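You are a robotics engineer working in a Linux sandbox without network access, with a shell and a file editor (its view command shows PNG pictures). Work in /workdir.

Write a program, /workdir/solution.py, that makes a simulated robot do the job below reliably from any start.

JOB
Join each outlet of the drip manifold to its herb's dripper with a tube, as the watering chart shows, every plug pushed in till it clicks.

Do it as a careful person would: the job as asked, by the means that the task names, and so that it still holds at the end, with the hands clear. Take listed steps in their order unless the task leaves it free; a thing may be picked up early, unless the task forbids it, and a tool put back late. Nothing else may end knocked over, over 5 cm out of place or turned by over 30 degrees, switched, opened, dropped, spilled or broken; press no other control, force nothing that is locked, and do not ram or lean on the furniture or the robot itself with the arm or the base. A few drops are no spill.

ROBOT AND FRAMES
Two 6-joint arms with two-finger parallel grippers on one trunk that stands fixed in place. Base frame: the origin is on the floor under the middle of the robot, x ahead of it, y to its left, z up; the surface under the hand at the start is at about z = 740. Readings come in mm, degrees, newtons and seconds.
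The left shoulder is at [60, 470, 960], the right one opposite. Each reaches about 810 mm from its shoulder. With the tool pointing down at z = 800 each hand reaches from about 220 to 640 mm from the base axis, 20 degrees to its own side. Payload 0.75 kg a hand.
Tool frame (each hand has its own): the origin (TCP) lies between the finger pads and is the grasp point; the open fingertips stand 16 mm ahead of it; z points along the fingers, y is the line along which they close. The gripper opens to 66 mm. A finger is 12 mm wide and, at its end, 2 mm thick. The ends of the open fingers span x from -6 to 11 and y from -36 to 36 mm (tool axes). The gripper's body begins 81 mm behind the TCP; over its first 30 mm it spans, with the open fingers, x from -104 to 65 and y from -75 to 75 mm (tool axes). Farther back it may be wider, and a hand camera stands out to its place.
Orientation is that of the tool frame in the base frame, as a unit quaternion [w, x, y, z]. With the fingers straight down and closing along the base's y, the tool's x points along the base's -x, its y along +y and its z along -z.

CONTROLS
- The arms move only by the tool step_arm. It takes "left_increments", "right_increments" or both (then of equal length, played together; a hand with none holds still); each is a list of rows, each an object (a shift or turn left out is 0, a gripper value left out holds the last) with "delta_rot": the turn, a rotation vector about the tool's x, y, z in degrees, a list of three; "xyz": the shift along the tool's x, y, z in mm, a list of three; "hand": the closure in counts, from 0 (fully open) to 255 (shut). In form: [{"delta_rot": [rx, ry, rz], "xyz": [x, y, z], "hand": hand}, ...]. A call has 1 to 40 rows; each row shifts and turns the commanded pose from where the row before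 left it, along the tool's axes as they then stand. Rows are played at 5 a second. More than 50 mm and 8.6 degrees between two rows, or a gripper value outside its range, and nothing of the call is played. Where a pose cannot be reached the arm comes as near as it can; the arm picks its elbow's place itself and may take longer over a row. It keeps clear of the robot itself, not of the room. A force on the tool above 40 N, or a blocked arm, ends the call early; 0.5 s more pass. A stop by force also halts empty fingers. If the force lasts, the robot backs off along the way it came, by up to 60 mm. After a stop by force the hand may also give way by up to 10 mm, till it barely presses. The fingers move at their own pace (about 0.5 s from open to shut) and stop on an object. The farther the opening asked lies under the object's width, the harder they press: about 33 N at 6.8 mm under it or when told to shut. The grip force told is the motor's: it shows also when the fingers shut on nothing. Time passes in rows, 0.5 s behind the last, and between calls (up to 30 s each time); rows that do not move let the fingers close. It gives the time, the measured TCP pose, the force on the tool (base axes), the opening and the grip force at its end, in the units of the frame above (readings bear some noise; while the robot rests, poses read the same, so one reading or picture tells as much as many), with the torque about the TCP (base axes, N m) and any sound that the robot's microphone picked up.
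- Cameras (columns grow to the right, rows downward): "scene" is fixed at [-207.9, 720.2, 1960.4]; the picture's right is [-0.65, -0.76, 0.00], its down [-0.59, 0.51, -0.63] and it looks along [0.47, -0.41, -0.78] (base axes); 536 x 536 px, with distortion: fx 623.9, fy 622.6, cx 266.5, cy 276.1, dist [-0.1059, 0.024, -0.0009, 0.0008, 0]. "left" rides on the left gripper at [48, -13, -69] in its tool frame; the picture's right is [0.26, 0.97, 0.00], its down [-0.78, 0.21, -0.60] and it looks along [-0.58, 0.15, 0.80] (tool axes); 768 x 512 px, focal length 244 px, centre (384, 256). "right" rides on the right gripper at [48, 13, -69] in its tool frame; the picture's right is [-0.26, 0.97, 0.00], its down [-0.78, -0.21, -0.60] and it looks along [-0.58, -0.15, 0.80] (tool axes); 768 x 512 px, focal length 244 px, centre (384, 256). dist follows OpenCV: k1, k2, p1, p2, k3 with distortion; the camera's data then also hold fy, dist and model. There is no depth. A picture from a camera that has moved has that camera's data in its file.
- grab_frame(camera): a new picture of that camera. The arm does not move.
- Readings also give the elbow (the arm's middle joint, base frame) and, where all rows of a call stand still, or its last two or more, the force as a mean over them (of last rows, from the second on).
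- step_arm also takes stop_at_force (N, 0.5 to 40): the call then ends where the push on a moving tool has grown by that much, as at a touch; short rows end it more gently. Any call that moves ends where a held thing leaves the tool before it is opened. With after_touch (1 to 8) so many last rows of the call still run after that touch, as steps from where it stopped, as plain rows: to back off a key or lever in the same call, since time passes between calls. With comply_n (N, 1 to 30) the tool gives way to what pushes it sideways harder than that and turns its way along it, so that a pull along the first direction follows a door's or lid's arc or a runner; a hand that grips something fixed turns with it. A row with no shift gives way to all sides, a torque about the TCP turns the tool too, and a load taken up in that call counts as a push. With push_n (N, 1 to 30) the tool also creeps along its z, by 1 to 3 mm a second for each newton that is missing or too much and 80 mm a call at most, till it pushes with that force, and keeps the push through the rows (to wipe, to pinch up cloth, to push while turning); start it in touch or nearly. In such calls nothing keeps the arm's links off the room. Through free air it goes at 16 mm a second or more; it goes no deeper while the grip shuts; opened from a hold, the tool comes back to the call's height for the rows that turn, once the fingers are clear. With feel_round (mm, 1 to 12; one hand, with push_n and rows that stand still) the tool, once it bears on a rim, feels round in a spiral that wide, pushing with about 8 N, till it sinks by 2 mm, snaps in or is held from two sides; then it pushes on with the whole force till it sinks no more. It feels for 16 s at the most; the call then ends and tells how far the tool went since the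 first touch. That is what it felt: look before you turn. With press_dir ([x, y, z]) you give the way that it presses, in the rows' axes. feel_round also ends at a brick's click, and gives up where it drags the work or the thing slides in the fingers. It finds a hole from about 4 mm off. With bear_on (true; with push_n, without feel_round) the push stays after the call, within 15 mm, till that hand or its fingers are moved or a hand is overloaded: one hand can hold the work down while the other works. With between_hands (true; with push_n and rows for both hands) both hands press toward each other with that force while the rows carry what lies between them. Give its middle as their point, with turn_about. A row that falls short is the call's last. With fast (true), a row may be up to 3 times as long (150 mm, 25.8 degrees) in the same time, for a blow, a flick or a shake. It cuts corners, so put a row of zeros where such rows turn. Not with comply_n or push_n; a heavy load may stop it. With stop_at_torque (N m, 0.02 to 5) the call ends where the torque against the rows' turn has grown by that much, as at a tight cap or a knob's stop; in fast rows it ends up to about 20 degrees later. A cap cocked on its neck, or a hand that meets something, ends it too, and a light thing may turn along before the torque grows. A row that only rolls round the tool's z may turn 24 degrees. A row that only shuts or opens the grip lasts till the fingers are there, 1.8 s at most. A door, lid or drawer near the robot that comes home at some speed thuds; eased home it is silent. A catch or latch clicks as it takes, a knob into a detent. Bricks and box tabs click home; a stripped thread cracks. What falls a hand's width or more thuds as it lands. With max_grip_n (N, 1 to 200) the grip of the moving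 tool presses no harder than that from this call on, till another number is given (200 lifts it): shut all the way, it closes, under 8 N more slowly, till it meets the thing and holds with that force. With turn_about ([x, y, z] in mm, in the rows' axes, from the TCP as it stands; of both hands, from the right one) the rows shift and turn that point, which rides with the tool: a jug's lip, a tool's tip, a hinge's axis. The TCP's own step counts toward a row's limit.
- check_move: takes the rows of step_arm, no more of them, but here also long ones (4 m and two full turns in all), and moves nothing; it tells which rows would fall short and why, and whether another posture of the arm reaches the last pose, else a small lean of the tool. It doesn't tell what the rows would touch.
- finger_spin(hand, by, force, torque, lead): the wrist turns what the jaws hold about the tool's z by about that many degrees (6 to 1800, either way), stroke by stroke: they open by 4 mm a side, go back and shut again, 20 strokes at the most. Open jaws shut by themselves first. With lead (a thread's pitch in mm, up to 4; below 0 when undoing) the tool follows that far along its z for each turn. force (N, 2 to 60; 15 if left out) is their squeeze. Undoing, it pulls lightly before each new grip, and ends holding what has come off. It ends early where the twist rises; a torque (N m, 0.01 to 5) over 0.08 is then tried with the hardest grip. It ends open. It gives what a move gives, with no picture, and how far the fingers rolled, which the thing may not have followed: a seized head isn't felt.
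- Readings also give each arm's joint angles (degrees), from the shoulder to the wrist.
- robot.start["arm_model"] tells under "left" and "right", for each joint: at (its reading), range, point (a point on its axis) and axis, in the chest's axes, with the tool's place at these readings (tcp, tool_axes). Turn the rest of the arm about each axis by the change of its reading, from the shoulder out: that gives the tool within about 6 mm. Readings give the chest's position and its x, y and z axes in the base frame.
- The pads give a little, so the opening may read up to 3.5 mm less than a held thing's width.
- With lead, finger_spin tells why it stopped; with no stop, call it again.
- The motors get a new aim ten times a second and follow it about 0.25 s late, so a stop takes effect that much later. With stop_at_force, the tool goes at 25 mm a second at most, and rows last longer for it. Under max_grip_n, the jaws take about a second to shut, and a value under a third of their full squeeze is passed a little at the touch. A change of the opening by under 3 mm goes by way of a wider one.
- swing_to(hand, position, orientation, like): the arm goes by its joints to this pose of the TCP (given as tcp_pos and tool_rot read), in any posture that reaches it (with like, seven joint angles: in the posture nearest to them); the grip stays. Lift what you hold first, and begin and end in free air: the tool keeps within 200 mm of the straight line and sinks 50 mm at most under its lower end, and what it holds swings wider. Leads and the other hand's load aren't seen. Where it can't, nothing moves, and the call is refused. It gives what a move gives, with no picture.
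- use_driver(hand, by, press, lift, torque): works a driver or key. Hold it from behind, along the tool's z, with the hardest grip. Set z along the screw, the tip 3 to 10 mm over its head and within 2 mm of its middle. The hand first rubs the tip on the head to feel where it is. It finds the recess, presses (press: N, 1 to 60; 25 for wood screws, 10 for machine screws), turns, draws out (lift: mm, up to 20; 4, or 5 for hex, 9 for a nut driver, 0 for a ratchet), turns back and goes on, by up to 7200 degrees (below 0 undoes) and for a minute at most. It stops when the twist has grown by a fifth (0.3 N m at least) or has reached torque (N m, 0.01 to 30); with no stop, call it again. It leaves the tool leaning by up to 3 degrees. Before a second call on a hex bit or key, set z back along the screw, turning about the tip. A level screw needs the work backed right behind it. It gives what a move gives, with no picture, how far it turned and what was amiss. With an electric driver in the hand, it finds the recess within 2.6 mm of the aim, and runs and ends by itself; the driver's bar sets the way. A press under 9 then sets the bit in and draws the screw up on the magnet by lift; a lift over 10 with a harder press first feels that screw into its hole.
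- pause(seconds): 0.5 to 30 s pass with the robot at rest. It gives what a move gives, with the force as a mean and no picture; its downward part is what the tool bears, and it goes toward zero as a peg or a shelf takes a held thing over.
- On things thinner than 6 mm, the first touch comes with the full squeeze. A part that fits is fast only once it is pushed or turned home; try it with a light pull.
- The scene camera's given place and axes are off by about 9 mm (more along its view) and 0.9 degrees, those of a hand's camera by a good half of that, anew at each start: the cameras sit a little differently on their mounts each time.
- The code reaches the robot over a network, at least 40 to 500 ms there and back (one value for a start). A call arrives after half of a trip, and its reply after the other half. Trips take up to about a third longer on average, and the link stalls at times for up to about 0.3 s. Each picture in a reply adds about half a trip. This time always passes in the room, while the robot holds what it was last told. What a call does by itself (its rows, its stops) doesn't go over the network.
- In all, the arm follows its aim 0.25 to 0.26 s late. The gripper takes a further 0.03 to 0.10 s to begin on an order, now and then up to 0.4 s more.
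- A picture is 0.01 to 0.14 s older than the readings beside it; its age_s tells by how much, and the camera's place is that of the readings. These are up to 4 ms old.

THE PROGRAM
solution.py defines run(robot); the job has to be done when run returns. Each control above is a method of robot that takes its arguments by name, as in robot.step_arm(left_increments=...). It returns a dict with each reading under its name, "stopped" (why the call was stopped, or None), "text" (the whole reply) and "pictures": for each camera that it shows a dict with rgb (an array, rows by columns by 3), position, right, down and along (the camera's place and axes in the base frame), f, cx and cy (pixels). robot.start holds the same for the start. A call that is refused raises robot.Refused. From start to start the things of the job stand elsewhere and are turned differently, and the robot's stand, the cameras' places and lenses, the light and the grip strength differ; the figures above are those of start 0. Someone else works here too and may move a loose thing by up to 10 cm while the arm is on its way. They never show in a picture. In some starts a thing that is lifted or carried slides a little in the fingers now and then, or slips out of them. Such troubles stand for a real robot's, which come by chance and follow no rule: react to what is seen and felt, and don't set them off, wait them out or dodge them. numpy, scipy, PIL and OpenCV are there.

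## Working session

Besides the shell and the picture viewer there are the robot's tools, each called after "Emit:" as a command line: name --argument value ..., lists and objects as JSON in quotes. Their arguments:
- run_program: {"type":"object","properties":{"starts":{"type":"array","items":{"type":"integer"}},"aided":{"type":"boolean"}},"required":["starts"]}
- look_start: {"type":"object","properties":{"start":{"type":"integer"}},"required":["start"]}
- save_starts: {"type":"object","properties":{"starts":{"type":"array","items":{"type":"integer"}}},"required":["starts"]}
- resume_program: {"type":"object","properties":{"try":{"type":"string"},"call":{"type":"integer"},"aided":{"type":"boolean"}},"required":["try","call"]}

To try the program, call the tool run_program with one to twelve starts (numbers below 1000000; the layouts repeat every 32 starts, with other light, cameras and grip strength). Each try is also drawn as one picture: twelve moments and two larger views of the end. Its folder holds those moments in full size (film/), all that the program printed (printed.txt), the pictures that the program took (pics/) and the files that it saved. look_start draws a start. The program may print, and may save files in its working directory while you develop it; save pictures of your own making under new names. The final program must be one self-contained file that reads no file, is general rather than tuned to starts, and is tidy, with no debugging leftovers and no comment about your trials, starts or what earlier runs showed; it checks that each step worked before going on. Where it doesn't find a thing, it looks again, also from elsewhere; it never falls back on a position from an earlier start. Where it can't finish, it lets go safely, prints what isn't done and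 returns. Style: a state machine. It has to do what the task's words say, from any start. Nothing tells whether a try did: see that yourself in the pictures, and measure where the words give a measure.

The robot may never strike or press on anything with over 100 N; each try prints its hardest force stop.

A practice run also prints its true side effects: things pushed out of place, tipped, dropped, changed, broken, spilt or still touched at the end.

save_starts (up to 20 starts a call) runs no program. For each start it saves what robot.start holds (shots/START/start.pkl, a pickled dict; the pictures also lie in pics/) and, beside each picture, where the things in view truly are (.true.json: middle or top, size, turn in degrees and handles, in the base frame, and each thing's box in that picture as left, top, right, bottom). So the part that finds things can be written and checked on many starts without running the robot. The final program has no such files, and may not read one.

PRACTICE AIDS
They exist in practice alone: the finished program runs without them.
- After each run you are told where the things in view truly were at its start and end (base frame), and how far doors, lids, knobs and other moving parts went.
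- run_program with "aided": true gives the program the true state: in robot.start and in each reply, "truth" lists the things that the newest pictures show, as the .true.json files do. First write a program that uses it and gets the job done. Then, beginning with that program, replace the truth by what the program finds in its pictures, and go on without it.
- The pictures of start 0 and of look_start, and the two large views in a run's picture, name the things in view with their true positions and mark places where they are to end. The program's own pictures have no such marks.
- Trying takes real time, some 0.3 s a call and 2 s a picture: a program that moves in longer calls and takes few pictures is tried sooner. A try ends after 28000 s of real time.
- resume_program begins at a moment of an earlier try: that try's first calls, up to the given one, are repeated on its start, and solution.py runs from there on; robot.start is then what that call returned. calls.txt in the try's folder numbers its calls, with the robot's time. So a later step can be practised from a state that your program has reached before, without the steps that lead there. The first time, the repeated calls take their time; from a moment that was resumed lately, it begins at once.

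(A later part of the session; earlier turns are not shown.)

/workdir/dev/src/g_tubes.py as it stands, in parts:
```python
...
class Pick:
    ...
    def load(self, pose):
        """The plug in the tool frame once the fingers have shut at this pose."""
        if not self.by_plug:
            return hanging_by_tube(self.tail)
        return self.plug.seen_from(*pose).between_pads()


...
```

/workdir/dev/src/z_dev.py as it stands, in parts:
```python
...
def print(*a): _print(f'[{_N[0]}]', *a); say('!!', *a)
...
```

```bash
cd /workdir/dev; cat pushes.py | head -40; sed -n '/^def push_home/,/^$/p;/def insert/,/^$/p' src_023/*.py | head -70; grep -h PUSH ../runs/023_start*/out.txt | cut -c5-140 | head -90
```

```text
import re,glob,sys,numpy as np
np.set_printoptions(precision=1,suppress=True)
G={}
for f in sorted(glob.glob(f'/workdir/runs/{sys.argv[1]}_start*/out.txt')):
    prev=''
    for l in open(f):
        if 'PUSH' in l:
            w=l.split(); v=[np.fromstring(x,sep=' ') for x in re.findall(r'\[(.*?)\]',l)]
            if w[3]=='snap': G.setdefault(w[1]+w[2],[]).append(np.r_[v[0],v[1],v[2],int(w[-3])])
            else: print(f.split('/')[-2][9:],prev.split()[0],re.sub(' +',' ',l.strip()[5:]),re.sub(' +',' ',prev.split('touch:')[-1][:20]),'sank' if 'sank' in prev else prev.strip()[-50:])
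        prev=l
for k,v in sorted(G.items()): print(k,len(v),'mean',np.mean(v,0),'sd',np.std(v,0))
    def insert(self):
        """The hand pushes its plug into the socket till it clicks, and lets go."""
        arm = self.loaded[0]
        row, number = self.socket_for(arm)
        pictures = [arm.look()]
        arm.load = plug_in_hand(pictures[0], arm.load)
        if row is self.outlets:
            before = row.sockets()[number]
            follow_manifold(pictures[0], row)
            if norm(row.sockets()[number] - before) > 20:
                return State.CARRY
        azimuth = self.azimuth_for(arm)
        top = socket_top(pictures, row, row.sockets()[number], 10)

PUSH r d snap before [0.6 0.4 1.9] after [  2.4  -0.8 -10.7] [ 4.7 -0.2  8. ] 50 az 58
PUSH r o snap before [0.9 1.9 8.9] after [  2.4   0.6 -10.3] [ 8.6 -0.1  9. ] 47 az 1
PUSH r d snap before [-0.1  1.4  6.1] after [  1.4  -0.6 -10.7] [ 5.6 -0.1  8.9] 48 az 56
PUSH r o snap before [0.2 0.6 8.1] after [ 2.7  0.6 -9.3] [7.7 0.  8.5] 43 az 11
PUSH r d snap before [-0.2  1.3  1.7] after [  2.3  -0.7 -10.2] [ 5.4 -0.2  7.4] 49 az 57
PUSH r d snap before [0.6 1.3 3.6] after [ 1.8  0.4 -9.6] [ 3.9 -0.3  8.3] 45 az 59
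PUSH r o snap before [2.5 0.4 8.4] after [  2.9  -0.6 -10.4] [ 4.4 -0.5  9.7] 51 az -9
PUSH r d snap before [-1.2 -0.5  4.4] after [ 0.8  0.7 -9.3] [ 5.7 -0.1  7.9] 48 az 59
PUSH l o snap before [ 1.7 -1.2  7.8] after [  2.5   1.1 -11. ] [ 3.9  0.2 11.3] 44 az -10
PUSH r d snap before [-0.5  1.2 -0.1] after [  0.3   0.9 -10.4] [ 6.6 -0.1  6.9] 50 az 60
PUSH r o snap before [ 1.1  1.1 10.4] after [ 3.3  0.6 -9.8] [ 9.6 -0.3  5.9] 53 az -8
PUSH r d snap before [-1.1 -0.3  2.8] after [  0.2   0.7 -10.7] [ 5.2 -0.2  7.3] 53 az 60
PUSH r o snap before [2.  0.3 9.9] after [  4.    0.3 -12.2] [ 6.2 -0.6  6.5] 54 az 16
PUSH r d snap before [-1.2  0.5  0.6] after [  0.8   0.7 -11.3] [ 5.8 -0.3  7.1] 50 az 61
PUSH r o snap before [2.5 1.  9.7] after [  2.8  -0.4 -10.6] [ 9.  -0.7  7.3] 54 az -8
PUSH l d snap before [-0.2 -0.2  5.4] after [  1.9   0.2 -12.3] [4.4 0.3 9.4] 50 az -59
PUSH l o snap before [ 0.7 -0.9  6.9] after [  6.2  -0.5 -12.6] [8.3 0.7 9.1] 60 az -8
PUSH l d snap before [ 0.6 -0.3  4.2] after [ -0.    0.  -12.5] [7.3 0.2 6.8] 48 az -58
PUSH r d snap before [ 0.7 -0.4  4.5] after [  0.5  -0.6 -10.9] [ 4.4 -0.  10.9] 48 az 57
PUSH r o snap before [0.8 1.5 8.5] after [  3.4   0.8 -11. ] [ 8.8 -0.1  9.3] 49 az -8
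PUSH r d snap before [-0.1  1.1  1.5] after [  0.2  -0.6 -10.6] [ 1.   0.  11.8] 49 az 57
PUSH r o snap before [0.8 0.7 6.9] after [  2.4   0.  -11.3] [8.1 0.1 7.2] 45 az 8
PUSH r d snap before [-0.1  1.1  6.8] after [ 4.7  0.5 -9.4] [ 3.3 -0.2 11.7] 50 az 63
PUSH r o snap before [ 0.3 -0.3  6.5] after [ 1.4  0.4 -9.8] [ 7.7 -0.3  9.3] 50 az 0
PUSH r d snap before [ 0.9 -0.2  6. ] after [  2.4   0.5 -11.1] [ 3.4 -0.4 11. ] 58 az 63
PUSH r o ---- before [0.6 1.3 2.5] after [  7.6  -0.1 -11.2] [ 6.8 -0.7 11.6] 54 az 9
PUSH r d snap before [0.8 0.5 8. ] after [  0.1  -0.3 -10.9] [ 5.7 -0.2  6.7] 51 az 59
PUSH r o snap before [0.3 2.2 8.8] after [  3.2   0.8 -10.7] [ 4.8 -0.4  6.4] 51 az -1
PUSH r d ---- before [ 0.5 -0.6  4.3] after [-0.1  0.  -8.8] [ 6.4 -0.3  7.3] 51 az 60
PUSH r d snap before [ 0.  -0.8  7.6] after [  0.7   0.  -10.7] [ 5.2 -0.5  4.8] 32 az 59
PUSH r o snap before [0.5 1.2 6.6] after [  2.8  -0.1 -10.9] [ 8.  -0.3  6.4] 53 az 19
PUSH r d snap before [1.7 0.  7.9] after [  1.7   0.3 -11.7] [ 3.1 -0.3 11.6] 57 az 59
PUSH r o snap before [0.7 1.2 5.4] after [  2.8   0.5 -11. ] [ 6.  -0.3  7.4] 52 az -1
PUSH l d snap before [0.4 0.1 6.4] after [ 1.7 -0.4 -9.1] [ 3.1  0.1 12.3] 48 az -60
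PUSH l o snap before [1.1 0.2 5.7] after [  4.    0.9 -10.1] [6.7 0.8 9.7] 55 az 0
PUSH l d snap before [-0.6 -0.3  3.9] after [-0.2 -1.3 -9.5] [4.9 0.2 4.8] 48 az -60
PUSH l o snap before [0.3 1.3 2.2] after [  3.6   0.7 -10.3] [4.7 0.5 7.4] 52 az 0
PUSH r d snap before [-0.9  0.3  0.7] after [  0.1  -1.6 -10.3] [ 7.3 -0.2  7.2] 50 az 60
PUSH r o snap before [1.  2.5 9.1] after [  4.8   0.4 -12.6] [ 8.9 -0.2  6.5] 48 az -4
PUSH r d ---- before [0.3 0.2 3.7] after [-0.3 -1.5 -8.5] [ 5.8 -0.2  9.6] 49 az 60
PUSH r d snap before [-0.4  0.6  8.8] after [  0.9  -1.5 -11.3] [ 3.9 -0.3  8.1] 39 az 61
PUSH r o snap before [ 0.5 -1.  -1.7] after [  1.3   0.1 -11.1] [ 8.4 -0.1  8.5] 46 az 16
PUSH r d snap before [0.4 1.3 4.1] after [  1.5  -1.3 -10.9] [ 5.4 -0.3 10. ] 51 az 61
PUSH r o snap before [0.2 2.6 9.7] after [  4.4   0.7 -11.5] [ 5.6 -0.3 10.1] 48 az -4
PUSH l d snap before [-0.3 -0.6  0.8] after [ 4.1  0.6 -9.7] [4.8 0.3 7.2] 50 az -59
PUSH l o ---- before [ 1.3 -0.9  6.5] after [ 5.9  0.6 -6.7] [ 4.   0.4 10.5] 51 az -3
PUSH l o snap before [ 2.9 -0.5  6.3] after [ 1.8  0.6 -9.5] [3.6 0.5 9.7] 59 az -3
PUSH l d snap before [-0.1 -0.8  5.2] after [  3.4   0.7 -10. ] [4.5 0.4 5.3] 50 az -59
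PUSH l o snap before [1.  0.5 6.3] after [  3.    1.  -10.4] [4.9 0.8 9.8] 55 az -4
PUSH l d snap before [ 1.5 -1.3  4.9] after [  5.6   1.1 -10.2] [5.4 0.4 7.8] 51 az -59
PUSH l o snap before [2.7 0.7 6.6] after [  3.6   1.1 -10.6] [8.3 0.8 6.4] 56 az -4
PUSH r d ---- before [-1.2 -1.5  5.1] after [ 4.1  0.3 -6.4] [ 5.4 -0.2 10.5] 48 az 59
PUSH r d snap before [ 0.8 -0.5  5.9] after [  2.2  -0.4 -10.6] [ 5.3 -0.1  9.6] 50 az 58
PUSH r o ---- before [ 2.   0.3 11.3] after [12.2  2.9 -9.8] [ 6.  -0.7  8.8] 55 az 2
PUSH r o snap before [ 1.4 -0.   9.4] after [ 6.1 -0.9 -9.9] [ 5.4 -0.7  8.3] 52 az 5
PUSH r d snap before [-1.4  0.1  1.1] after [  0.   -0.3 -10.1] [ 6.3 -0.2  6.6] 49 az 59
PUSH l o ---- before [ 1.3 -1.1  5.8] after [-12.5  -6.3 -19.5] [4.8 0.1 9.9] 46 az 0
PUSH l o snap before [ 1.6 -1.1  7.1] after [  2.8   1.1 -10.8] [4.5 0.4 8.6] 73 az 3
PUSH r d snap before [-0.5  0.6  1.7] after [  2.6  -0.9 -11. ] [ 7.  -0.2  7.1] 49 az 58
PUSH r o ---- before [ 1.   2.1 11.1] after [10.1  1.1 -8.6] [ 8.2 -0.1  7.9] 48 az 22
PUSH r o snap before [0.1 0.8 6.6] after [-1.6  0.6 -8.6] [ 7.7 -0.2  7.6] 42 az 32
PUSH l d snap before [ 0.1 -0.3  4.5] after [  2.2  -0.8 -11.7] [4.5 0.1 8.9] 50 az -61
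PUSH l o snap before [1.1 1.2 5.7] after [  3.6   1.6 -10.9] [7.4 0.4 8.1] 49 az 1
PUSH l d snap before [-0.5 -0.1  3.6] after [  4.3  -0.7 -10.8] [3.9 0.1 7.9] 49 az -62
PUSH l o snap before [1.9 0.2 5.9] after [  4.8   0.2 -11.1] [ 5.6  0.5 10.8] 50 az 3
PUSH r d snap before [0.7 0.7 3.8] after [ 2.7  1.2 -9.7] [-1.4 -0.1 13.8] 43 az 60
PUSH r o ---- before [1.4 2.2 9.2] after [ 3.   0.1 -6.6] [ 6.5 -0.2  6.5] 49 az 5
PUSH r o snap before [1.  2.6 9.2] after [  0.3   0.6 -12. ] [ 5.7 -0.2  5.3] 47 az 4
PUSH r d snap before [0.7 0.3 3.5] after [ 3.5  1.1 -8.3] [ 5.4 -0.1  6.9] 48 az 60
PUSH r d snap before [0.4 1.4 3.3] after [  2.6  -0.5 -11.7] [ 4.3 -0.7  7.9] 47 az 58
PUSH r d snap before [-0.4  1.2  1.4] after [ 0.1  1.  -8.2] [ 4.2 -0.   8.4] 51 az 65
PUSH r o snap before [2.3 0.5 9.3] after [ 6.   0.  -8.9] [ 8.1 -0.5 10.1] 51 az 2
PUSH r d snap before [0.4 2.6 7.4] after [ 0.9  1.  -8.7] [ 3.5 -0.1 10.8] 50 az 64
PUSH r o snap before [ 1.6 -1.2  9.9] after [ 4.4  0.3 -9.2] [ 7.3 -0.5  9.9] 51 az 23
PUSH r d snap before [ 0.3 -0.6  3.8] after [  2.5   0.8 -10.1] [ 4.6 -0.3  9. ] 49 az 65
PUSH r o snap before [ 1.  -0.2  7.8] after [ 2.8 -0.  -8.6] [ 5.7 -0.1  8. ] 44 az 2
PUSH l d snap before [ 0.3 -0.2  2.2] after [  2.5   0.8 -11.4] [ 4.6  4.1 11.8] 51 az -55
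PUSH r d snap before [0.6 2.5 7.4] after [  2.3  -1.3 -10.6] [ 5.5 -0.1 13.2] 48 az 54
PUSH r o snap before [ 1.5 -0.6  7.4] after [  2.6   0.1 -11.7] [ 4.6 -0.2  8.5] 44 az -9
PUSH r d snap before [0.  1.9 6.4] after [  0.9  -1.4 -11.1] [ 8.3 -0.2  3.2] 48 az 54
PUSH r o snap before [-0.3 -0.7  0.6] after [  0.2  -1.3 -12. ] [ 4.4 -0.4  7.7] 37 az 41
PUSH r d snap before [-0.9  0.2  4.4] after [  2.2  -1.2 -11.7] [ 7.8 -0.3  7.7] 49 az 55
PUSH r o ---- before [ 2.7  0.2 10.3] after [ 11.2  -1.2 -10.9] [ 8.9 -0.5  8.8] 49 az -8
PUSH l o ---- before [ 1.  -0.8  6. ] after [ 5.8  0.2 -6.4] [ 7.4 -0.1  7.3] 48 az -9
```

```bash
cd /workdir/dev; python - <<'EOF'
import pickle
L,S=pickle.load(open('/workdir/runs/029_start14/log.pkl','rb'))
print(L[24]['truth'][:3])
EOF
cd ../runs; for s in 1 14 15 16 18 20; do grep -E "set_stem_on|PUSH" 029_start$s/out.txt; done | awk '/set_stem/{s=s" "$2 $3" "$4" "$5" "$6" "$7; next} {print s; s=""; print}' | sed 's/clicked//g; s/False//g; s/  */ /g' | grep -v '^$' | cut -c1-120 | head -150
```

```text
[{'name': 'drip tube', 'centre': [574.0, 339.0, 743.0], 'corners': [[484.0, 342.0, 747.0], [491.0, 305.0, 747.0], [655.0, 341.0, 742.0], [648.0, 365.0, 742.0]], 'top_z': 747.0}, {'name': 'tube plug', 'centre': [465.0, 339.0, 747.0], 'size': [14.0, 14.0, 42.0], 'yaw': -80.0, 'tilt': 90, 'foot_top_z': [740.0, 754.0]}, {'name': 'tube plug', 'centre': [472.0, 302.0, 747.0], 'size': [14.0, 14.0, 42.0], 'yaw': -80.0, 'tilt': 90, 'foot_top_z': [740.0, 754.0]}]
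 [ 0.6 0.3 -0.5] [-1.6 1. -0. ] [2.1 0.1 0.6] 
 PUSH r d 15 snap before [2.1 0.1 0.6] after [ 0.4 0.9 -9. ] [ 5.4 -0.4 5. ] 51 az 58
 [ 0.8 -1.8 -2.1] [-2.1 -1.2 -1.9] [ 3.4 -0.6 -2.3] 
 PUSH l o 15 snap before [ 3.4 -0.6 -2.3] after [ 5.4 1.6 -11.1] [ 6.8 0.6 16.8] 74 az -9
 [-0.2 0.2 -1.4] [-1.7 -1.7 0.1] [4. 1. 0.8] 
 PUSH r d 15 ---- before [4. 1. 0.8] after [10.1 4. -7.8] [ 6.4 -0.3 5.3] 54 az 58
 PUSH r d 16 ---- before [10.1 4. -7.8] after [11. 3.4 -7.7] [ 6.4 -0.3 5.3] 54 az 58
 PUSH r d 24 ---- before [11. 3.4 -7.7] after [10.9 3.7 -7.6] [ 6.4 -0.3 5.3] 54 az 57
 [ 0.6 0.2 -1. ] [-1.9 1. -1.4] [3.6 0.5 0.3] 
 PUSH r d 15 snap before [3.6 0.5 0.3] after [ 1. 1.1 -8.9] [ 4.8 -0.7 6.2] 60 az 59
 [ 2. -2.3 -2. ] [-1.6 -1.6 -2.2] True[ 2.7 0.9 -3.5] 
 PUSH l o 16 snap before [ 2.7 0.9 -3.5] after [ 2.9 0.7 -11.8] [8. 0.5 9.2] 52 az -11
 [ 0. 0.4 -1.2] [-1.4 0.3 -0.3] [ 3. -0.7 0.3] 
 PUSH r d 15 snap before [ 3. -0.7 0.3] after [ 2.2 0.3 -8.9] [ 8.1 -0.2 15.8] 62 az 58
 True[ 0.7 0.3 -3.5] 
 PUSH l o 16 snap before [ 0.7 0.3 -3.5] after [ 1.8 0.1 -12. ] [6.2 0.5 7.6] 63 az 2
 [ 0.5 1. -2.4] [-3.2 -1.3 -1. ] [ 3. -1.3 -1.3] 
 PUSH l d 15 snap before [ 3. -1.3 -1.3] after [ 1.9 0.7 -10.7] [8.3 0.2 5.9] 49 az -61
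 True[ 1.5 0.8 -2.8] 
 PUSH l o 16 snap before [ 1.5 0.8 -2.8] after [ 2.6 0.7 -11.6] [7. 0.3 8.5] 50 az 2
 [-0.1 -1.1 -1.7] [-1. 1.2 -1.6] [ 2.3 0.9 -2.3] 
 PUSH l d 15 snap before [ 2.3 0.9 -2.3] after [ 3.7 1. -10.2] [7.9 0.3 8.2] 49 az -62
 True[ 1.7 0.4 -3. ]
 PUSH l o 16 snap before [ 1.7 0.4 -3. ] after [ 3.7 0.7 -11.7] [ 6.1 0.5 10.3] 55 az 1
 [ 1. -0.4 -2.2] [-2.6 -0.3 -1.9] True[ 2.6 1.3 -2.9] 
 PUSH l d 16 snap before [ 2.6 1.3 -2.9] after [ 2.3 1.3 -11.5] [6.1 0.4 9.1] 50 az -60
 True[ 0.6 1.1 -3.6] 
 PUSH l o 16 snap before [ 0.6 1.1 -3.6] after [ 3.6 1.3 -11.8] [8.1 0.4 7.7] 55 az 1
 [ 1.4 0.2 -0.9] [-2.4 -0.9 -1.6] [ 3.8 -1.4 -1. ]
 PUSH r d 15 snap before [ 3.8 -1.4 -1. ] after [ 3.1 -1.5 -10.8] [ 3.5 -0.2 10.2] 54 az 62
 [ 0.4 -0. -2.2] [-3. -0. -1.] [ 3.8 -0.1 -1.1] 
 PUSH l o 15 ---- before [ 3.8 -0.1 -1.1] after [ 6.4 -0. -6.6] [ 8.8 -0.1 14.3] 64 az -3
 PUSH l o 16 ---- before [ 6.4 -0. -6.6] after [ 7. -0. -6.9] [ 8.8 -0.1 14.3] 64 az -4
 PUSH l o 24 snap before [ 7. -0. -6.9] after [ 6.7 -0.2 -9.9] [ 8.8 -0.1 14.3] 64 az -5
 [ 0.8 -0.9 -1.1] [-1.7 -0.3 -1.4] [ 2.6 1.8 -0.8] 
 PUSH r d 15 ---- before [ 2.6 1.8 -0.8] after [ 9.3 7.5 -9.2] [ 6.6 -0.2 8.1] 54 az 62
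 PUSH r d 16 ---- before [ 9.3 7.5 -9.2] after [ 7.4 13.8 -19.7] [ 6.6 -0.2 8.1] 54 az 62
 PUSH r d 24 ---- before [ 7.4 13.8 -19.7] after [ 7.9 13.4 -19.9] [ 6.6 -0.2 8.1] 54 az 62
 [-0.3 1.1 -1.1] [-1. -0.1 -1.3] [ 3.1 0. -0.4] 
 PUSH r d 15 snap before [ 3.1 0. -0.4] after [ 0.2 -0.7 -10.1] [ 7.2 -0.2 7. ] 52 az 62
 True[ 0.6 0.6 -2.7] 
 PUSH l o 16 snap before [ 0.6 0.6 -2.7] after [ 1.4 0.4 -9.9] [ 8.3 0.3 14.2] 72 az -4
 [ 0.5 1.3 -1.2] [-3. -0.8 -1.2] [ 3.6 0.5 -0.7] 
 PUSH r d 15 snap before [ 3.6 0.5 -0.7] after [ 1.8 -0.9 -10.7] [ 8.2 -0. 5.9] 51 az 62
 [ 2.1 -0.3 -1.8] [-1. 0.4 -1.3] [ 3.1 -3.3 -0.3] 
 PUSH l o 15 ---- before [ 3.1 -3.3 -0.3] after [ 0.4 -0.4 -8.1] [6.3 0.6 5.3] 48 az -4
 PUSH l o 16 snap before [ 0.4 -0.4 -8.1] after [ 3.2 -0.2 -10.1] [6.3 0.6 5.3] 48 az -5
 [ 2.1 -1.1 -1.2] [-0.5 -0.1 -0.9] [ 2.8 0.3 -2. ]
 PUSH l d 15 snap before [ 2.8 0.3 -2. ] after [ 3.6 -1. -10. ] [5.9 0.4 6.8] 49 az -58
 [ 1.4 -1.2 -1.5] [-1.4 -0.6 -1.9] [ 3.7 0.7 -1.5] 
 PUSH l o 15 ---- before [ 3.7 0.7 -1.5] after [ 10.3 -3.5 -10.1] [7.2 0. 7.9] 70 az -4
 PUSH l o 16 ---- before [ 10.3 -3.5 -10.1] after [ 12.2 -3.4 -10. ] [7.2 0. 7.9] 70 az -4
 PUSH l o 24 ---- before [ 12.2 -3.4 -10. ] after [ 13.3 -3.7 -10.2] [7.2 0. 7.9] 70 az -5
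 [ 1.3 0.6 -0.9] [-1.9 -1.8 -0.2] [ 3.8 0.7 -0.8] 
 PUSH l o 15 snap before [ 3.8 0.7 -0.8] after [ 2.4 0.1 -9.1] [4.3 0.1 7.7] 36 az -3
 [ 0.7 -1. -1.2] [-2.5 -1. -0.4] [ 3.2 -0.2 -1. ]
 PUSH l d 15 snap before [ 3.2 -0.2 -1. ] after [ 3.4 -1.1 -9.4] [5.3 0.3 6.9] 49 az -58
 [ 1. -0.7 -2. ] [-2.3 -1.9 -1.2] True[ 1.8 0. -2.9] 
 PUSH l o 16 snap before [ 1.8 0. -2.9] after [ 4.1 -0.2 -10.3] [7.2 0.6 9.2] 59 az -4
 [ 1.5 -0.5 -1.2] [-1.9 -1.1 -0.9] [ 2.4 0.4 -0.3] 
 PUSH l d 15 snap before [ 2.4 0.4 -0.3] after [ 1.7 -0.5 -9.5] [6.9 0.2 5.5] 44 az -56
 [ 0.5 0.2 -1.9] [-0.8 0.6 -1.8] [ 3.3 -0.1 -1. ]
 PUSH l o 15 snap before [ 3.3 -0.1 -1. ] after [ 1.7 0.5 -9.9] [6.1 0.4 8.2] 54 az -3
 [-0.1 0.4 -2.1] [-2. -1.2 -1.8] [ 3.5 1.4 -0.7] 
 PUSH r d 15 snap before [ 3.5 1.4 -0.7] after [ 1.8 0. -10.3] [ 1.7 -0.1 14.2] 55 az 64
 [-0.7 -0.3 -0.9] [-2.6 -0.1 -1.8] [ 4.4 -1.9 0.6] 
 PUSH l o 15 ---- before [ 4.4 -1.9 0.6] after [12.6 -1.1 -9. ] [ 8.6 -0.1 13.3] 71 az -7
 PUSH l o 16 ---- before [12.6 -1.1 -9. ] after [13.7 -2.2 -9. ] [ 8.6 -0.1 13.3] 71 az -7
 PUSH l o 24 ---- before [13.7 -2.2 -9. ] after [14.4 -2.9 -9.5] [ 8.6 -0.1 13.3] 71 az -7
 [ 0.8 -0.5 -1.6] [-0.3 -0.2 -0.9] [ 4.2 -0.8 1. ]
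 PUSH l o 15 snap before [ 4.2 -0.8 1. ] after [ 2.3 -0.2 -8.3] [ 5.8 0.1 15.6] 59 az -7
 True[-0.6 -0.5 -2.9] 
 PUSH r d 16 snap before [-0.6 -0.5 -2.9] after [ 2. 0.3 -10.2] [ 5.5 -0.3 6.8] 58 az 58
 [ 0.4 -0. -2. ] [-0.8 0.1 -1.3] [ 3.5 -0.3 0.3] 
 PUSH l o 15 snap before [ 3.5 -0.3 0.3] after [ 1.4 -0.2 -8.9] [ 7.1 0.2 13.8] 70 az -7
 True[ 0.7 -0.9 -2.6] 
 PUSH r d 16 snap before [ 0.7 -0.9 -2.6] after [ 1.1 -0.9 -10.6] [ 7.6 -0.5 9.1] 58 az 58
 [-1. -0.6 -1.7] [-1.3 -0.1 -1.7] [3.8 0.4 0.3] 
 PUSH l o 15 snap before [3.8 0.4 0.3] after [ 3.3 0. -9.3] [7.9 0.3 5.2] 69 az -5
 [ 0. -0.6 -1.2] [-1.5 -0.4 -0.4] [ 5.7 -0.1 0.5] 
 PUSH l d 15 ---- before [ 5.7 -0.1 0.5] after [ 5.6 -0.4 -7. ] [5.9 0.4 4.3] 54 az -61
 PUSH l d 16 ---- before [ 5.6 -0.4 -7. ] after [ 7.5 -0.9 -7.7] [5.9 0.4 4.3] 54 az -60
 PUSH l d 24 ---- before [ 7.5 -0.9 -7.7] after [ 9.6 -0.3 -9.4] [5.9 0.4 4.3] 54 az -59
 True[-0. 0.4 -2.7] 
 PUSH r d 16 snap before [-0. 0.4 -2.7] after [-0.8 0.8 -9.9] [ 5.9 -0.3 6. ] 53 az 62
 [ 0.3 -1.1 -1.7] True[-3.2 -0.5 -2.6] 
 PUSH l o 16 ---- before [-3.2 -0.5 -2.6] after [-2.2 -1. -6.9] [ 8. 0.1 12.9] 74 az -7
 PUSH l o 24 ---- before [-2.2 -1. -6.9] after [-2.3 -1. -7.1] [ 8. 0.1 12.9] 74 az -7
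 [ 0.2 -0.5 -1.9] [-1.5 -0.9 -1.5] [ 4.2 0. -0.4] 
 PUSH l o 15 ---- before [ 4.2 0. -0.4] after [12.9 0.3 -8.9] [8.5 0.4 5.7] 61 az -9
 PUSH l o 16 ---- before [12.9 0.3 -8.9] after [14.8 -0.3 -9.7] [8.5 0.4 5.7] 61 az -10
 PUSH l o 24 ---- before [14.8 -0.3 -9.7] after [ 16.9 -0.4 -10.5] [8.5 0.4 5.7] 61 az -11
 [ 0.6 -0.5 -2.1] [-1.6 -0.5 -1.8] [ 3.9 0.1 -1.3] 
 PUSH l o 15 snap before [ 3.9 0.1 -1.3] after [ 3.3 -0.5 -10.7] [8.4 0.1 2.7] 64 az -8
 [-0.1 2.7 -1.8] [-1.3 0.8 -2.3] [ 3.9 -0.1 -1.2] 
 PUSH r d 15 ---- before [ 3.9 -0.1 -1.2] after [ 1.6 0.8 -8.5] [ 7.3 -0.2 5.6] 55 az 59
 PUSH r d 16 ---- before [ 1.6 0.8 -8.5] after [ 3.5 1.1 -8.7] [ 7.3 -0.2 5.6] 55 az 59
 PUSH r d 24 snap before [ 3.5 1.1 -8.7] after [ 4.7 1.4 -11.6] [ 7.3 -0.2 5.6] 55 az 59
 [ 1.3 -1.2 -1.9] [-2.2 -0.9 -1. ] [ 2.8 0.2 -1.9] 
 PUSH l o 15 snap before [ 2.8 0.2 -1.9] after [ 3.8 -0.1 -10.2] [ 6.2 0.2 14.3] 64 az -8
 [-0.9 -0.4 -2.1] [-1.5 -0. -0.2] [ 2.5 -0.2 -1.3] 
 PUSH r d 15 snap before [ 2.5 -0.2 -1.3] after [ 3.3 -0.6 -12.7] [8.6 0. 5.4] 52 az 65
 [ 0.2 0.4 -1.5] [-0.8 -2.4 0.2] [ 3.7 -0.9 -0.2] 
 PUSH l o 15 snap before [ 3.7 -0.9 -0.2] after [ 3.1 -0.1 -9.1] [ 8.2 0.1 14.3] 67 az 7
 True[ 0.3 -0.2 -2.9] 
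 PUSH r d 16 snap before [ 0.3 -0.2 -2.9] after [ -1.9 -0.5 -10.3] [ 7.1 -0.1 7.3] 54 az 65
 [ 0.5 -0.1 -1.6] [-1.4 -1.1 0.2] [ 3.7 -0.6 0.6] 
 PUSH l o 15 snap before [ 3.7 -0.6 0.6] after [ 2. -0.2 -9.4] [ 8.3 0. 14.4] 66 az 8
 [ 1.1 0.8 -1.2] [-2. -0. -0.1] [4.7 0.4 0.8] 
 PUSH r d 15 snap before [4.7 0.4 0.8] after [ 4.9 1.4 -11. ] [7.2 0. 5.3] 53 az 60
 True[-0.2 0.1 -3.5] 
 PUSH l o 16 snap before [-0.2 0.1 -3.5] after [ 0.7 0.1 -11. ] [ 8.7 0.2 14.4] 73 az 2
 [ 0.9 1.2 -0.3] [-1.9 0.7 -1. ] [ 4.3 0.3 -0.6] 
 PUSH r d 15 snap before [ 4.3 0.3 -0.6] after [ 3. 1.1 -10.4] [ 3.5 -0.3 14.5] 56 az 60
 [ 0.6 -0.9 -1.6] [-2.2 0.7 -1.1] True[ 2.4 0.6 -3.1] 
 PUSH l o 16 snap before [ 2.4 0.6 -3.1] after [ 4.5 0.1 -10.5] [ 7.3 0.2 14.8] 65 az 3
 [ 0.8 1.4 -1.6] [-2.6 -0.5 -0.6] [ 4.1 -0.8 0.3] 
 PUSH r d 15 ---- before [ 4.1 -0.8 0.3] after [ 8.4 0.2 -5.1] [-1. -0.1 17.3] 51 az 61
 PUSH r d 16 ---- before [ 8.4 0.2 -5.1] after [ 7.4 1.1 -8.3] [-1. -0.1 17.3] 51 az 61
 PUSH r d 24 ---- before [ 7.4 1.1 -8.3] after [ 7.4 1.1 -9.2] [-1. -0.1 17.3] 51 az 61
 [-0.5 0.9 -1.8] [-1.8 -0.2 -0.8] [ 3.1 0.7 -0.3] 
 PUSH r d 15 snap before [ 3.1 0.7 -0.3] after [ 1.7 1.3 -9.6] [ 5. -0.3 15.7] 63 az 61
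 True[ 0.2 0.6 -2.9] 
 PUSH l o 16 snap before [ 0.2 0.6 -2.9] after [ 2.5 -0.3 -10.8] [ 2.7 0. 16.4] 53 az 2
 [ 0.4 -1.7 -1.4] [-1.9 -1.1 -1.9] [ 2.8 -0.6 -1. ]
 PUSH l d 15 ---- before [ 2.8 -0.6 -1. ] after [-0.2 -1.3 -8.5] [5.5 0.4 5.7] 53 az -59
 PUSH l d 16 snap before [-0.2 -1.3 -8.5] after [ 0.6 -0.7 -12.3] [5.5 0.4 5.7] 53 az -58
 True[ 0.6 -0. -2.7] 
 PUSH l o 16 snap before [ 0.6 -0. -2.7] after [ 5.5 0. -12.4] [7.9 0.4 6.3] 59 az 3
 [ 0.5 0.5 -1.3] [-1.6 -0.1 -0.8] [ 2.7 0.3 -0.6] 
 PUSH l d 15 ---- before [ 2.7 0.3 -0.6] after [ 4.5 0.3 -9.1] [-1.6 -0. 17. ] 59 az -60
 PUSH l d 16 ---- before [ 4.5 0.3 -9.1] after [ 5.8 0. -9. ] [-1.6 -0. 17. ] 59 az -59
 PUSH l d 24 ---- before [ 5.8 0. -9. ] after [ 2.4 1.2 -13.4] [-1.6 -0. 17. ] 59 az -58
 [ 0.5 0.2 -2.4] [-2. -0.1 -1.7] [ 2.2 -0.6 -1. ]
 PUSH l d 15 snap before [ 2.2 -0.6 -1. ] after [ 0.6 0.3 -10.5] [ 1.7 0.2 10.4] 53 az -58
```

```bash
cd /workdir/runs; grep -B2 -A4 -E "PUSH . . (16|24) snap" 029_start14/out.txt | cut -c1-250 | head -40; grep -B1 -A4 -E "PUSH . . 15 snap" 029_start14/out.txt | cut -c1-330 | head -14; sed -n 76,78p 029_start0/calls.txt | cut -c1-300
```

```text
    PUSH l o 16 ---- before [ 6.4 -0.  -6.6] after [ 7.  -0.  -6.9] [ 8.8 -0.1 14.3] 64 az -4
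110 t=150 l8 [461 -11 812] F=[ 0  0 23] w=12.5 heard: snap
    PUSH l o 24 snap before [ 7.  -0.  -6.9] after [ 6.7 -0.2 -9.9] [ 8.8 -0.1 14.3] 64 az -5
111 t=151 l1 [453  -8 787] F=[ 2 -4 12] w=27.0
112 t=152 l6 [408   8 766] F=[ 6 -6  6] w=26.6
113 t=154 l3 [344   2 819] F=[ 2 -5 -3] w=26.6 the left forearm leant on something, up to 7 N
== CHOOSE call 113 outlet 5 real 238
--
    set_stem_on True [ 0.6  0.6 -2.7] clicked False
226 t=318 l8 [464  90 811] F=[-3  5 16] w=12.5 heard: snap
    PUSH l o 16 snap before [ 0.6  0.6 -2.7] after [ 1.4  0.4 -9.9] [ 8.3  0.3 14.2] 72 az -4
227 t=320 l1 [464  90 812] F=[0 0 0] w=26.6 left hand out of reach, approached as far as the arm can: row 1 (row 1: the arm can't take that pose from this posture; short by 0.0 mm and 3.0 degrees)
228 t=321 l5 [415  95 799] F=[ 2 -3 -3] w=26.6
229 t=323 l3 [364  97 864] F=[ 1 -3 -3] w=26.6
== CHOOSE call 229 outlet 2 real 530
--
    PUSH l o 15 ---- before [ 3.1 -3.3 -0.3] after [ 0.4 -0.4 -8.1] [6.3 0.6 5.3] 48 az -4
327 t=464 l8 [472  21 808] F=[ 1  0 15] w=11.8 heard: snap
    PUSH l o 16 snap before [ 0.4 -0.4 -8.1] after [  3.2  -0.2 -10.1] [6.3 0.6 5.3] 48 az -5
328 t=466 l1 [472  20 808] F=[0 0 0] w=26.8 left hand out of reach, approached as far as the arm can: row 1 (row 1: the arm can't take that pose from this posture; short by 0.0 mm and 3.0 degrees)
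329 t=467 l5 [423  33 790] F=[ 3 -4 -4] w=26.8
330 t=468 l3 [370  25 861] F=[ 1 -4 -2] w=26.8
== CHOOSE call 330 outlet 4 real 751
--
    set_stem_on True [ 1.8  0.  -2.9] clicked False
535 t=754 l8 [468  56 810] F=[-3  2 14] w=12.5 heard: snap
    PUSH l o 16 snap before [ 1.8  0.  -2.9] after [  4.1  -0.2 -10.3] [7.2 0.6 9.2] 59 az -4
536 t=756 l1 [468  56 810] F=[0 0 0] w=26.6 left hand out of reach, approached as far as the arm can: row 1 (row 1: the arm can't take that pose from this posture; short by 0.0 mm and 3.0 degrees)
537 t=757 l5 [417  63 794] F=[ 2 -4 -4] w=26.6
538 t=759 l3 [368  61 864] F=[ 2 -4 -4] w=26.6
== CHOOSE call 538 outlet 3 real 1459
84 t=107 r8 [569  36 840] F=[-2 -4  4] w=12.5 the right tool went since the first touch: [-0.8, -2.7, -9.8] heard: snap stopped in row 8 (right hand): it sank and bears again, or is held from two sides; the commanded pose is now the measured one
    PUSH r d 15 snap before [ 3.8 -1.4 -1. ] after [  3.1  -1.5 -10.8] [ 3.5 -0.2 10.2] 54 az 62
85 t=108 r1 [569  35 840] F=[1 2 0] w=35.5
86 t=110 r5 [550  -1 849] F=[ 6  5 -3] w=35.5
87 t=111 r2 [524 -52 897] F=[ 4  3 -2] w=35.5
== CARRY call 87 outlet 5 real 170
--
213 t=300 r8 [571 -34 843] F=[-2 -2  2] w=12.5 the right tool went since the first touch: [-1.4, -4.2, -9.4] heard: snap stopped in row 8 (right hand): it sank and bears again, or is held from two sides; the commanded pose is now the measured one
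    PUSH r d 15 snap before [ 3.1  0.  -0.4] after [  0.2  -0.7 -10.1] [ 7.2 -0.2  7. ] 52 az 62
214 t=300 r1 [571 -34 843] F=[ 0  0 -1] w=35.5
215 t=302 r5 [551 -68 853] F=[ 4  3 -3] w=35.5
216 t=303 r2 [ 524 -122  898] F=[ 4  4 -2] w=35.5
== CARRY call 216 outlet 2 real 501
--
76 115.9 s step_arm
77 118.2 s step_arm
78 120.0 s pause
```

```bash
cd /workdir/dev; cat probe4.py | tail -50 | cut -c1-220; cat ../runs/028_start0/printed.txt | cut -c1-200 | head -70
```

```text
def run(robot):
    L, R = Arm(robot, "left"), Arm(robot, "right"); L.partner, R.partner = R, L
    travel({L: (np.array([340., 400, 1030]), pointing(-15, 15)), R: (np.array([340., -150, 1030]), pointing(25, 30))})
    out = open('out.txt', 'w')
    for az, pitch, z, y in product((0, 30), (30, 60, 90), (880, 970, 1060), (-40,)):
        line = f'az {az} pitch {pitch} z {z} y {y}: '
        for x in (340, 300, 260, 220, 180):
            p, a = np.array([x, y, z], float), pointing(az, pitch)
            p0, a0 = R.forward(R.aim)
            r = robot.check_move(right_increments=[{"xyz": (a0.T @ (p - p0)).tolist(), "delta_rot": turn_of(a0.T @ a).tolist()}])
            t = r['text']
            if x == 340 and z == 880 and az == 0: print(t[:400])
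            if 'body' in t or 'short' in t or "can't" in t:
                line += f'x {x} wrist {np.round(p - 200 * a[:, 2])} ' + t[:160].replace('\n', ' '); break
        out.write(line + '\n')
    out.close()
every row is in reach
every row is in reach
every row is in reach
```

```bash
cd /workdir/runs; for s in 0 1 2 15 16 19 20 5; do echo "--- $s"; grep -B14 "TAKE: the hanging plug is not seen" 029_start$s/out.txt | grep -E "PIC|plugs_in_air|merged|!!" | cut -c1-200 | head -24; done | head -150
```

```text
--- 0
    plugs_in_air [ 247.4   61.5 1011.5] [-13 -48 -87] q=0.83; [ 247.1   61.5 1011.4] [-13 -49 -86] q=0.81 exp [325.  -1. 945.] [   0    0 -100] q=1.00
144 PIC 39 right (325, 71, 1179, 32) (322, -42, 931, 43)
    plugs_in_air  exp [ 247.4   61.5 1011.5] [ -9 -33 -94] q=1.00
146 PIC 40 right (325, 71, 1179, 32) (253, 61, 939, 35)
    plugs_in_air [249.4  49.9 942.6] [ 60  10 -79] q=0.58 exp [ 247.4   61.5 1011.5] [ -9 -33 -94] q=1.00
148 PIC 41 right (325, 71, 1179, 32) (289, 5, 939, 39)
    plugs_in_air  exp [ 247.4   61.5 1011.5] [ -9 -33 -94] q=1.00
150 PIC 42 right (325, 71, 1179, 32) (282, 18, 940, 38)
    plugs_in_air  exp [ 247.4   61.5 1011.5] [ -9 -33 -94] q=1.00
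!! TAKE: the hanging plug is not seen
247 PIC 71 left (323, -63, 1189, 40) (266, -86, 973, 42)
    plugs_in_air [274.1 -93.1 972.2] [ 42 -45 -79] q=0.47; [274.  -93.1 972.2] [ 42 -44 -79] q=0.47 exp [342.1  -1.2 945. ] [   0    0 -100] q=1.00
249 PIC 72 left (323, -63, 1189, 40) (256, -24, 955, 40)
    plugs_in_air  exp [274.1 -93.1 972.2] [ 30 -31 -90] q=1.00
251 PIC 73 left (323, -63, 1189, 40) (269, -6, 949, 33)
    plugs_in_air  exp [274.1 -93.1 972.2] [ 30 -31 -90] q=1.00
!! TAKE: the hanging plug is not seen
--- 1
200 PIC 50 right (327, 68, 1186, 20) (303, -15, 958, 37)
    plugs_in_air [307.3 -10.6 957.6] [  7  58 -81] q=0.94; [307.4 -10.5 957.6] [  5  58 -81] q=0.92 exp [312.9 -16.1 957. ] [-16  67 -73] q=0.92
    merged [304.5 -12.  957.6] [  5  59 -81] q=1.00
204 PIC 51 right (328, 68, 1186, 20) (311, -57, 946, 28)
    plugs_in_air  exp [304.5 -12.  957.6] [  5  59 -81] q=1.00
206 PIC 52 right (328, 68, 1186, 20) (316, -49, 943, 29)
    plugs_in_air  exp [304.5 -12.  957.6] [  5  59 -81] q=1.00
!! TAKE: the hanging plug is not seen
358 PIC 83 left (254, -65, 1006, 20) (327, -69, 1174, 43)
    plugs_in_air [ 260.3  -61.7 1006.8] [-22 -35 -91] q=0.64; [ 260.9  -61.6 1006.9] [-21 -34 -91] q=0.61; [369.8  34.1 846.2] [ 83 -23 -51] q=0.50 exp [342.1  -1.2 945. ] [   0    0 -100] q=1.00
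360 PIC 84 left (316, 28, 988, 13) (327, -69, 1174, 43)
    plugs_in_air  exp [ 260.3  -61.7 1006.8] [-15 -24 -96] q=1.00
362 PIC 85 left (291, -7, 980, 13) (327, -69, 1174, 43)
    plugs_in_air  exp [ 260.3  -61.7 1006.8] [-15 -24 -96] q=1.00
!! TAKE: the hanging plug is not seen
    plugs_in_air [470.4 -14.7 862.8] [ 59   3 -80] q=0.86 exp [358.   -7.8 945. ] [   0    0 -100] q=1.00
374 PIC 88 left (323, -74, 984, 11) (324, -73, 1179, 43)
    plugs_in_air [531.5  -9.9 830.6] [ 62  21 -75] q=0.78; [531.6  -9.9 830.6] [ 63  21 -75] q=0.78 exp [470.4 -14.7 862.8] [ 41   2 -91] q=1.00
376 PIC 89 left (302, -35, 977, 10) (324, -73, 1179, 43)
    plugs_in_air [530.9 -10.  830.7] [ 63  20 -75] q=0.78; [532.8  -9.6 830.4] [ 61  20 -77] q=0.78 exp [470.4 -14.7 862.8] [ 41   2 -91] q=1.00
378 PIC 90 left (298, -27, 975, 12) (323, -74, 1179, 42)
    plugs_in_air  exp [530.9 -10.  830.7] [ 63  20 -75] q=0.78
380 PIC 91 left (298, -27, 975, 12) (323, -74, 1180, 42)
    plugs_in_air  exp [530.9 -10.  830.7] [ 63  20 -75] q=0.78
--- 2
220 PIC 49 right (333, 65, 1179, 36) (322, -32, 914, 34)
    plugs_in_air [324.4 -32.9 913.7] [ -3  51 -86] q=0.92; [324.4 -32.9 913.7] [ -3  52 -86] q=0.89 exp [329.1 -37.1 916. ] [-12  63 -77] q=0.72
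    merged [322.4 -33.9 914.1] [  2  55 -84] q=1.00
224 PIC 50 right (333, 65, 1179, 36) (337, -57, 894, 20)
    plugs_in_air  exp [322.4 -33.9 914.1] [  2  55 -84] q=1.00
226 PIC 51 right (333, 65, 1179, 36) (337, -57, 894, 20)
    plugs_in_air  exp [322.4 -33.9 914.1] [  2  55 -84] q=1.00
!! TAKE: the hanging plug is not seen
--- 15
216 PIC 48 right (325, 64, 1182, 85) (366, -12, 933, 56)
    plugs_in_air [371.2 -16.2 933.5] [ -4 -12 -99] q=0.69; [377.8   7.3 811.3] [ 41 -12 -90] q=0.75 exp [342.1   1.2 945. ] [   0    0 -100] q=1.00
218 PIC 49 right (325, 64, 1182, 85) (366, -12, 933, 56)
    plugs_in_air [386.9 -23.  924.7] [ 96 -25 -16] q=0.50 exp [371.2 -16.2 933.5] [  -3   -8 -100] q=1.00
220 PIC 50 right (325, 64, 1182, 85) (366, -12, 933, 56)
    plugs_in_air  exp [371.2 -16.2 933.5] [  -3   -8 -100] q=1.00
222 PIC 51 right (325, 63, 1182, 85) (366, -12, 933, 56)
    plugs_in_air  exp [371.2 -16.2 933.5] [  -3   -8 -100] q=1.00
!! TAKE: the hanging plug is not seen
    plugs_in_air [405.3  -5.6 932.8] [-26 -19 -95] q=0.64; [381.    6.6 810.1] [ 21 -12 -97] q=0.69 exp [358.    7.8 945. ] [   0    0 -100] q=1.00
232 PIC 53 right (327, 68, 1182, 85) (381, 3, 936, 57)
    plugs_in_air  exp [405.3  -5.6 932.8] [-18 -13 -98] q=1.00
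234 PIC 54 right (327, 68, 1182, 85) (381, 3, 936, 57)
    plugs_in_air [462.3 -33.6 934.2] [ 26  79 -55] q=0.44 exp [405.3  -5.6 932.8] [-18 -13 -98] q=1.00
236 PIC 55 right (327, 68, 1182, 85) (381, 3, 936, 57)
    plugs_in_air  exp [405.3  -5.6 932.8] [-18 -13 -98] q=1.00
238 PIC 56 right (327, 68, 1183, 85) (381, 3, 936, 57)
    plugs_in_air  exp [405.3  -5.6 932.8] [-18 -13 -98] q=1.00
!! TAKE: the hanging plug is not seen
277 PIC 69 left (266, -36, 966, 25) (329, -64, 1189, 33)
    plugs_in_air [265.8 -34.1 968.2] [-29  27 -92] q=0.78; [265.9 -34.  968.2] [-29  28 -92] q=0.75 exp [264.5 -61.2 974.5] [  -5    5 -100] q=1.00
279 PIC 70 left (279, -48, 960, 25) (329, -64, 1189, 33)
    plugs_in_air [276.4 -45.3 961.7] [-41  32 -86] q=0.83; [278.6 -46.3 960.5] [-43  34 -84] q=0.81 exp [265.8 -34.1 968.2] [-29  27 -92] q=0.78
    merged [262.1 -38.5 968.7] [-34  29 -90] q=1.00
--- 16
    plugs_in_air [369.4  42.6 930.1] [-40  49 -78] q=0.92; [369.7  42.8 930.1] [-40  49 -77] q=0.86 exp [370.2  40.2 932.2] [-34  52 -78] q=0.64
    merged [367.1  41.6 930.9] [-36  51 -78] q=1.00
324 PIC 80 right (328, 68, 1191, 34) (369, 37, 932, 37)
    plugs_in_air [371.2  37.7 931.4] [-33  48 -81] q=0.78; [371.3  37.7 931.3] [-35  48 -80] q=0.75 exp [367.1  41.6 930.9] [-36  51 -78] q=1.00
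    merged [372.9  38.4 931.3] [-32  49 -81] q=1.00
326 PIC 81 right (328, 68, 1191, 34) (356, 14, 939, 37)
    plugs_in_air  exp [372.9  38.4 931.3] [-32  49 -81] q=1.00
328 PIC 82 right (328, 68, 1191, 34) (342, -5, 940, 34)
    plugs_in_air  exp [372.9  38.4 931.3] [-32  49 -81] q=1.00
!! TAKE: the hanging plug is not seen
--- 19
238 PIC 56 right (324, 62, 1181, 32) (295, -9, 946, 38)
    plugs_in_air [304.2  -3.5 945.8] [ 29  28 -91] q=0.72; [304.9  -2.9 945.7] [ 30  26 -92] q=0.72 exp [313.4 -16.8 943.7] [-20  62 -76] q=0.81
    merged [295.8  -9.5 945.4] [ 36  35 -87] q=1.00
242 PIC 57 right (324, 62, 1180, 32) (315, -32, 928, 37)
    plugs_in_air  exp [295.8  -9.5 945.4] [ 36  35 -87] q=1.00
244 PIC 58 right (324, 62, 1180, 32) (315, -32, 928, 37)
    plugs_in_air  exp [295.8  -9.5 945.4] [ 36  35 -87] q=1.00
!! TAKE: the hanging plug is not seen
--- 20
    plugs_in_air  exp [349.5 -52.2 925.3] [   0    0 -100] q=1.00
238 PIC 58 left (306, -94, 1164, 9) (324, -42, 1131, 24)
    plugs_in_air  exp [349.5 -52.2 925.3] [   0    0 -100] q=1.00
240 PIC 59 left (306, -94, 1164, 9) (324, -42, 1131, 24)
    plugs_in_air [ 352.8 -145.8  892.3] [ 39 -64 -66] q=0.56 exp [349.5 -52.2 925.3] [   0    0 -100] q=1.00
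242 PIC 60 left (307, -94, 1164, 9) (325, -43, 1131, 24)
    plugs_in_air  exp [ 352.8 -145.8  892.3] [ 28 -46 -84] q=1.00
244 PIC 61 left (307, -94, 1164, 9) (325, -42, 1131, 24)
    plugs_in_air  exp [ 352.8 -145.8  892.3] [ 28 -46 -84] q=1.00
!! TAKE: the hanging plug is not seen
    plugs_in_air  exp [342.1  -1.2 975. ] [   0    0 -100] q=1.00
443 PIC 106 left (309, -48, 1112, 3) (325, -89, 1123, 21)
    plugs_in_air  exp [342.1  -1.2 975. ] [   0    0 -100] q=1.00
445 PIC 107 left (309, -48, 1113, 3) (325, -89, 1123, 21)
    plugs_in_air [300.4  54.3 871.9] [ 74 -60 -29] q=0.44 exp [342.1  -1.2 975. ] [   0    0 -100] q=1.00
447 PIC 108 left (309, -48, 1113, 3) (325, -89, 1123, 21)
    plugs_in_air  exp [300.4  54.3 871.9] [ 60 -49 -64] q=1.00
449 PIC 109 left (310, -48, 1113, 3) (325, -89, 1123, 21)
    plugs_in_air  exp [300.4  54.3 871.9] [ 60 -49 -64] q=1.00
!! TAKE: the hanging plug is not seen
528 PIC 130 left (316, -100, 1143, 47) (363, -9, 953, 26)
    plugs_in_air [372.8  -9.5 952.5] [-58  -3 -81] q=0.86; [372.7  -9.5 952.5] [-58  -4 -81] q=0.83 exp [352.6   1.7 955.5] [-36  -5 -93] q=1.00
    merged [354.   -1.4 958.5] [-43 -11 -90] q=1.00
530 PIC 131 left (316, -100, 1143, 47) (372, -1, 953, 28)
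--- 5
122 PIC 32 right (324, 61, 1171, 47) (304, -25, 930, 16) (211, 30, 933, 12) (244, 103, 943, 5)
    plugs_in_air [208.   38.  930.1] [ 49 -15 -86] q=0.81 exp [342.1   1.2 945. ] [   0    0 -100] q=1.00
124 PIC 33 right (324, 61, 1171, 47) (307, -34, 926, 14) (105, 57, 882, 5) (157, 137, 901, 6)
    plugs_in_air  exp [208.   38.  930.1] [ 34 -10 -94] q=1.00
126 PIC 34 right (324, 61, 1171, 47) (307, -34, 926, 14) (127, 51, 885, 12) (157, 137, 901, 6)
    plugs_in_air  exp [208.   38.  930.1] [ 34 -10 -94] q=1.00
!! TAKE: the hanging plug is not seen
```

```bash
cd /workdir/dev; cat m4.py; python m4.py 3 0.68 029_1:49 029_1:50 029_1:51 029_2:48 029_2:49 029_2:50 029_16:79 029_16:80 029_16:81 029_19:55 029_19:56 029_19:57
```

```text
import cv2,sys,numpy as np,glob
# m4.py ncols scale run:ordinal ...
n=int(sys.argv[1]); sc=float(sys.argv[2]); ims=[]
for a in sys.argv[3:]:
    if ':' in a: run,a=a.split(':')
    d=glob.glob(f'/workdir/runs/{run.replace("_","_start")}')[0]
    fs=[f for f in sorted(glob.glob(f'{d}/pics/*.png'),key=lambda f:int(f.split('/')[-1].split('_')[0])) if '/000_' not in f]
    im=cv2.imread(fs[int(a)])[::-1,::-1]
    im=cv2.resize(im,None,fx=sc,fy=sc,interpolation=cv2.INTER_AREA if sc<1 else cv2.INTER_CUBIC)
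    cv2.putText(im,f'{run}:{a}',(5,20),0,0.6,(0,255,255),2); ims.append(im)
while len(ims)%n: ims.append(ims[0]*0)
cv2.imwrite('/workdir/dev/m.png',np.vstack([np.hstack(ims[i:i+n]) for i in range(0,len(ims),n)]))
```

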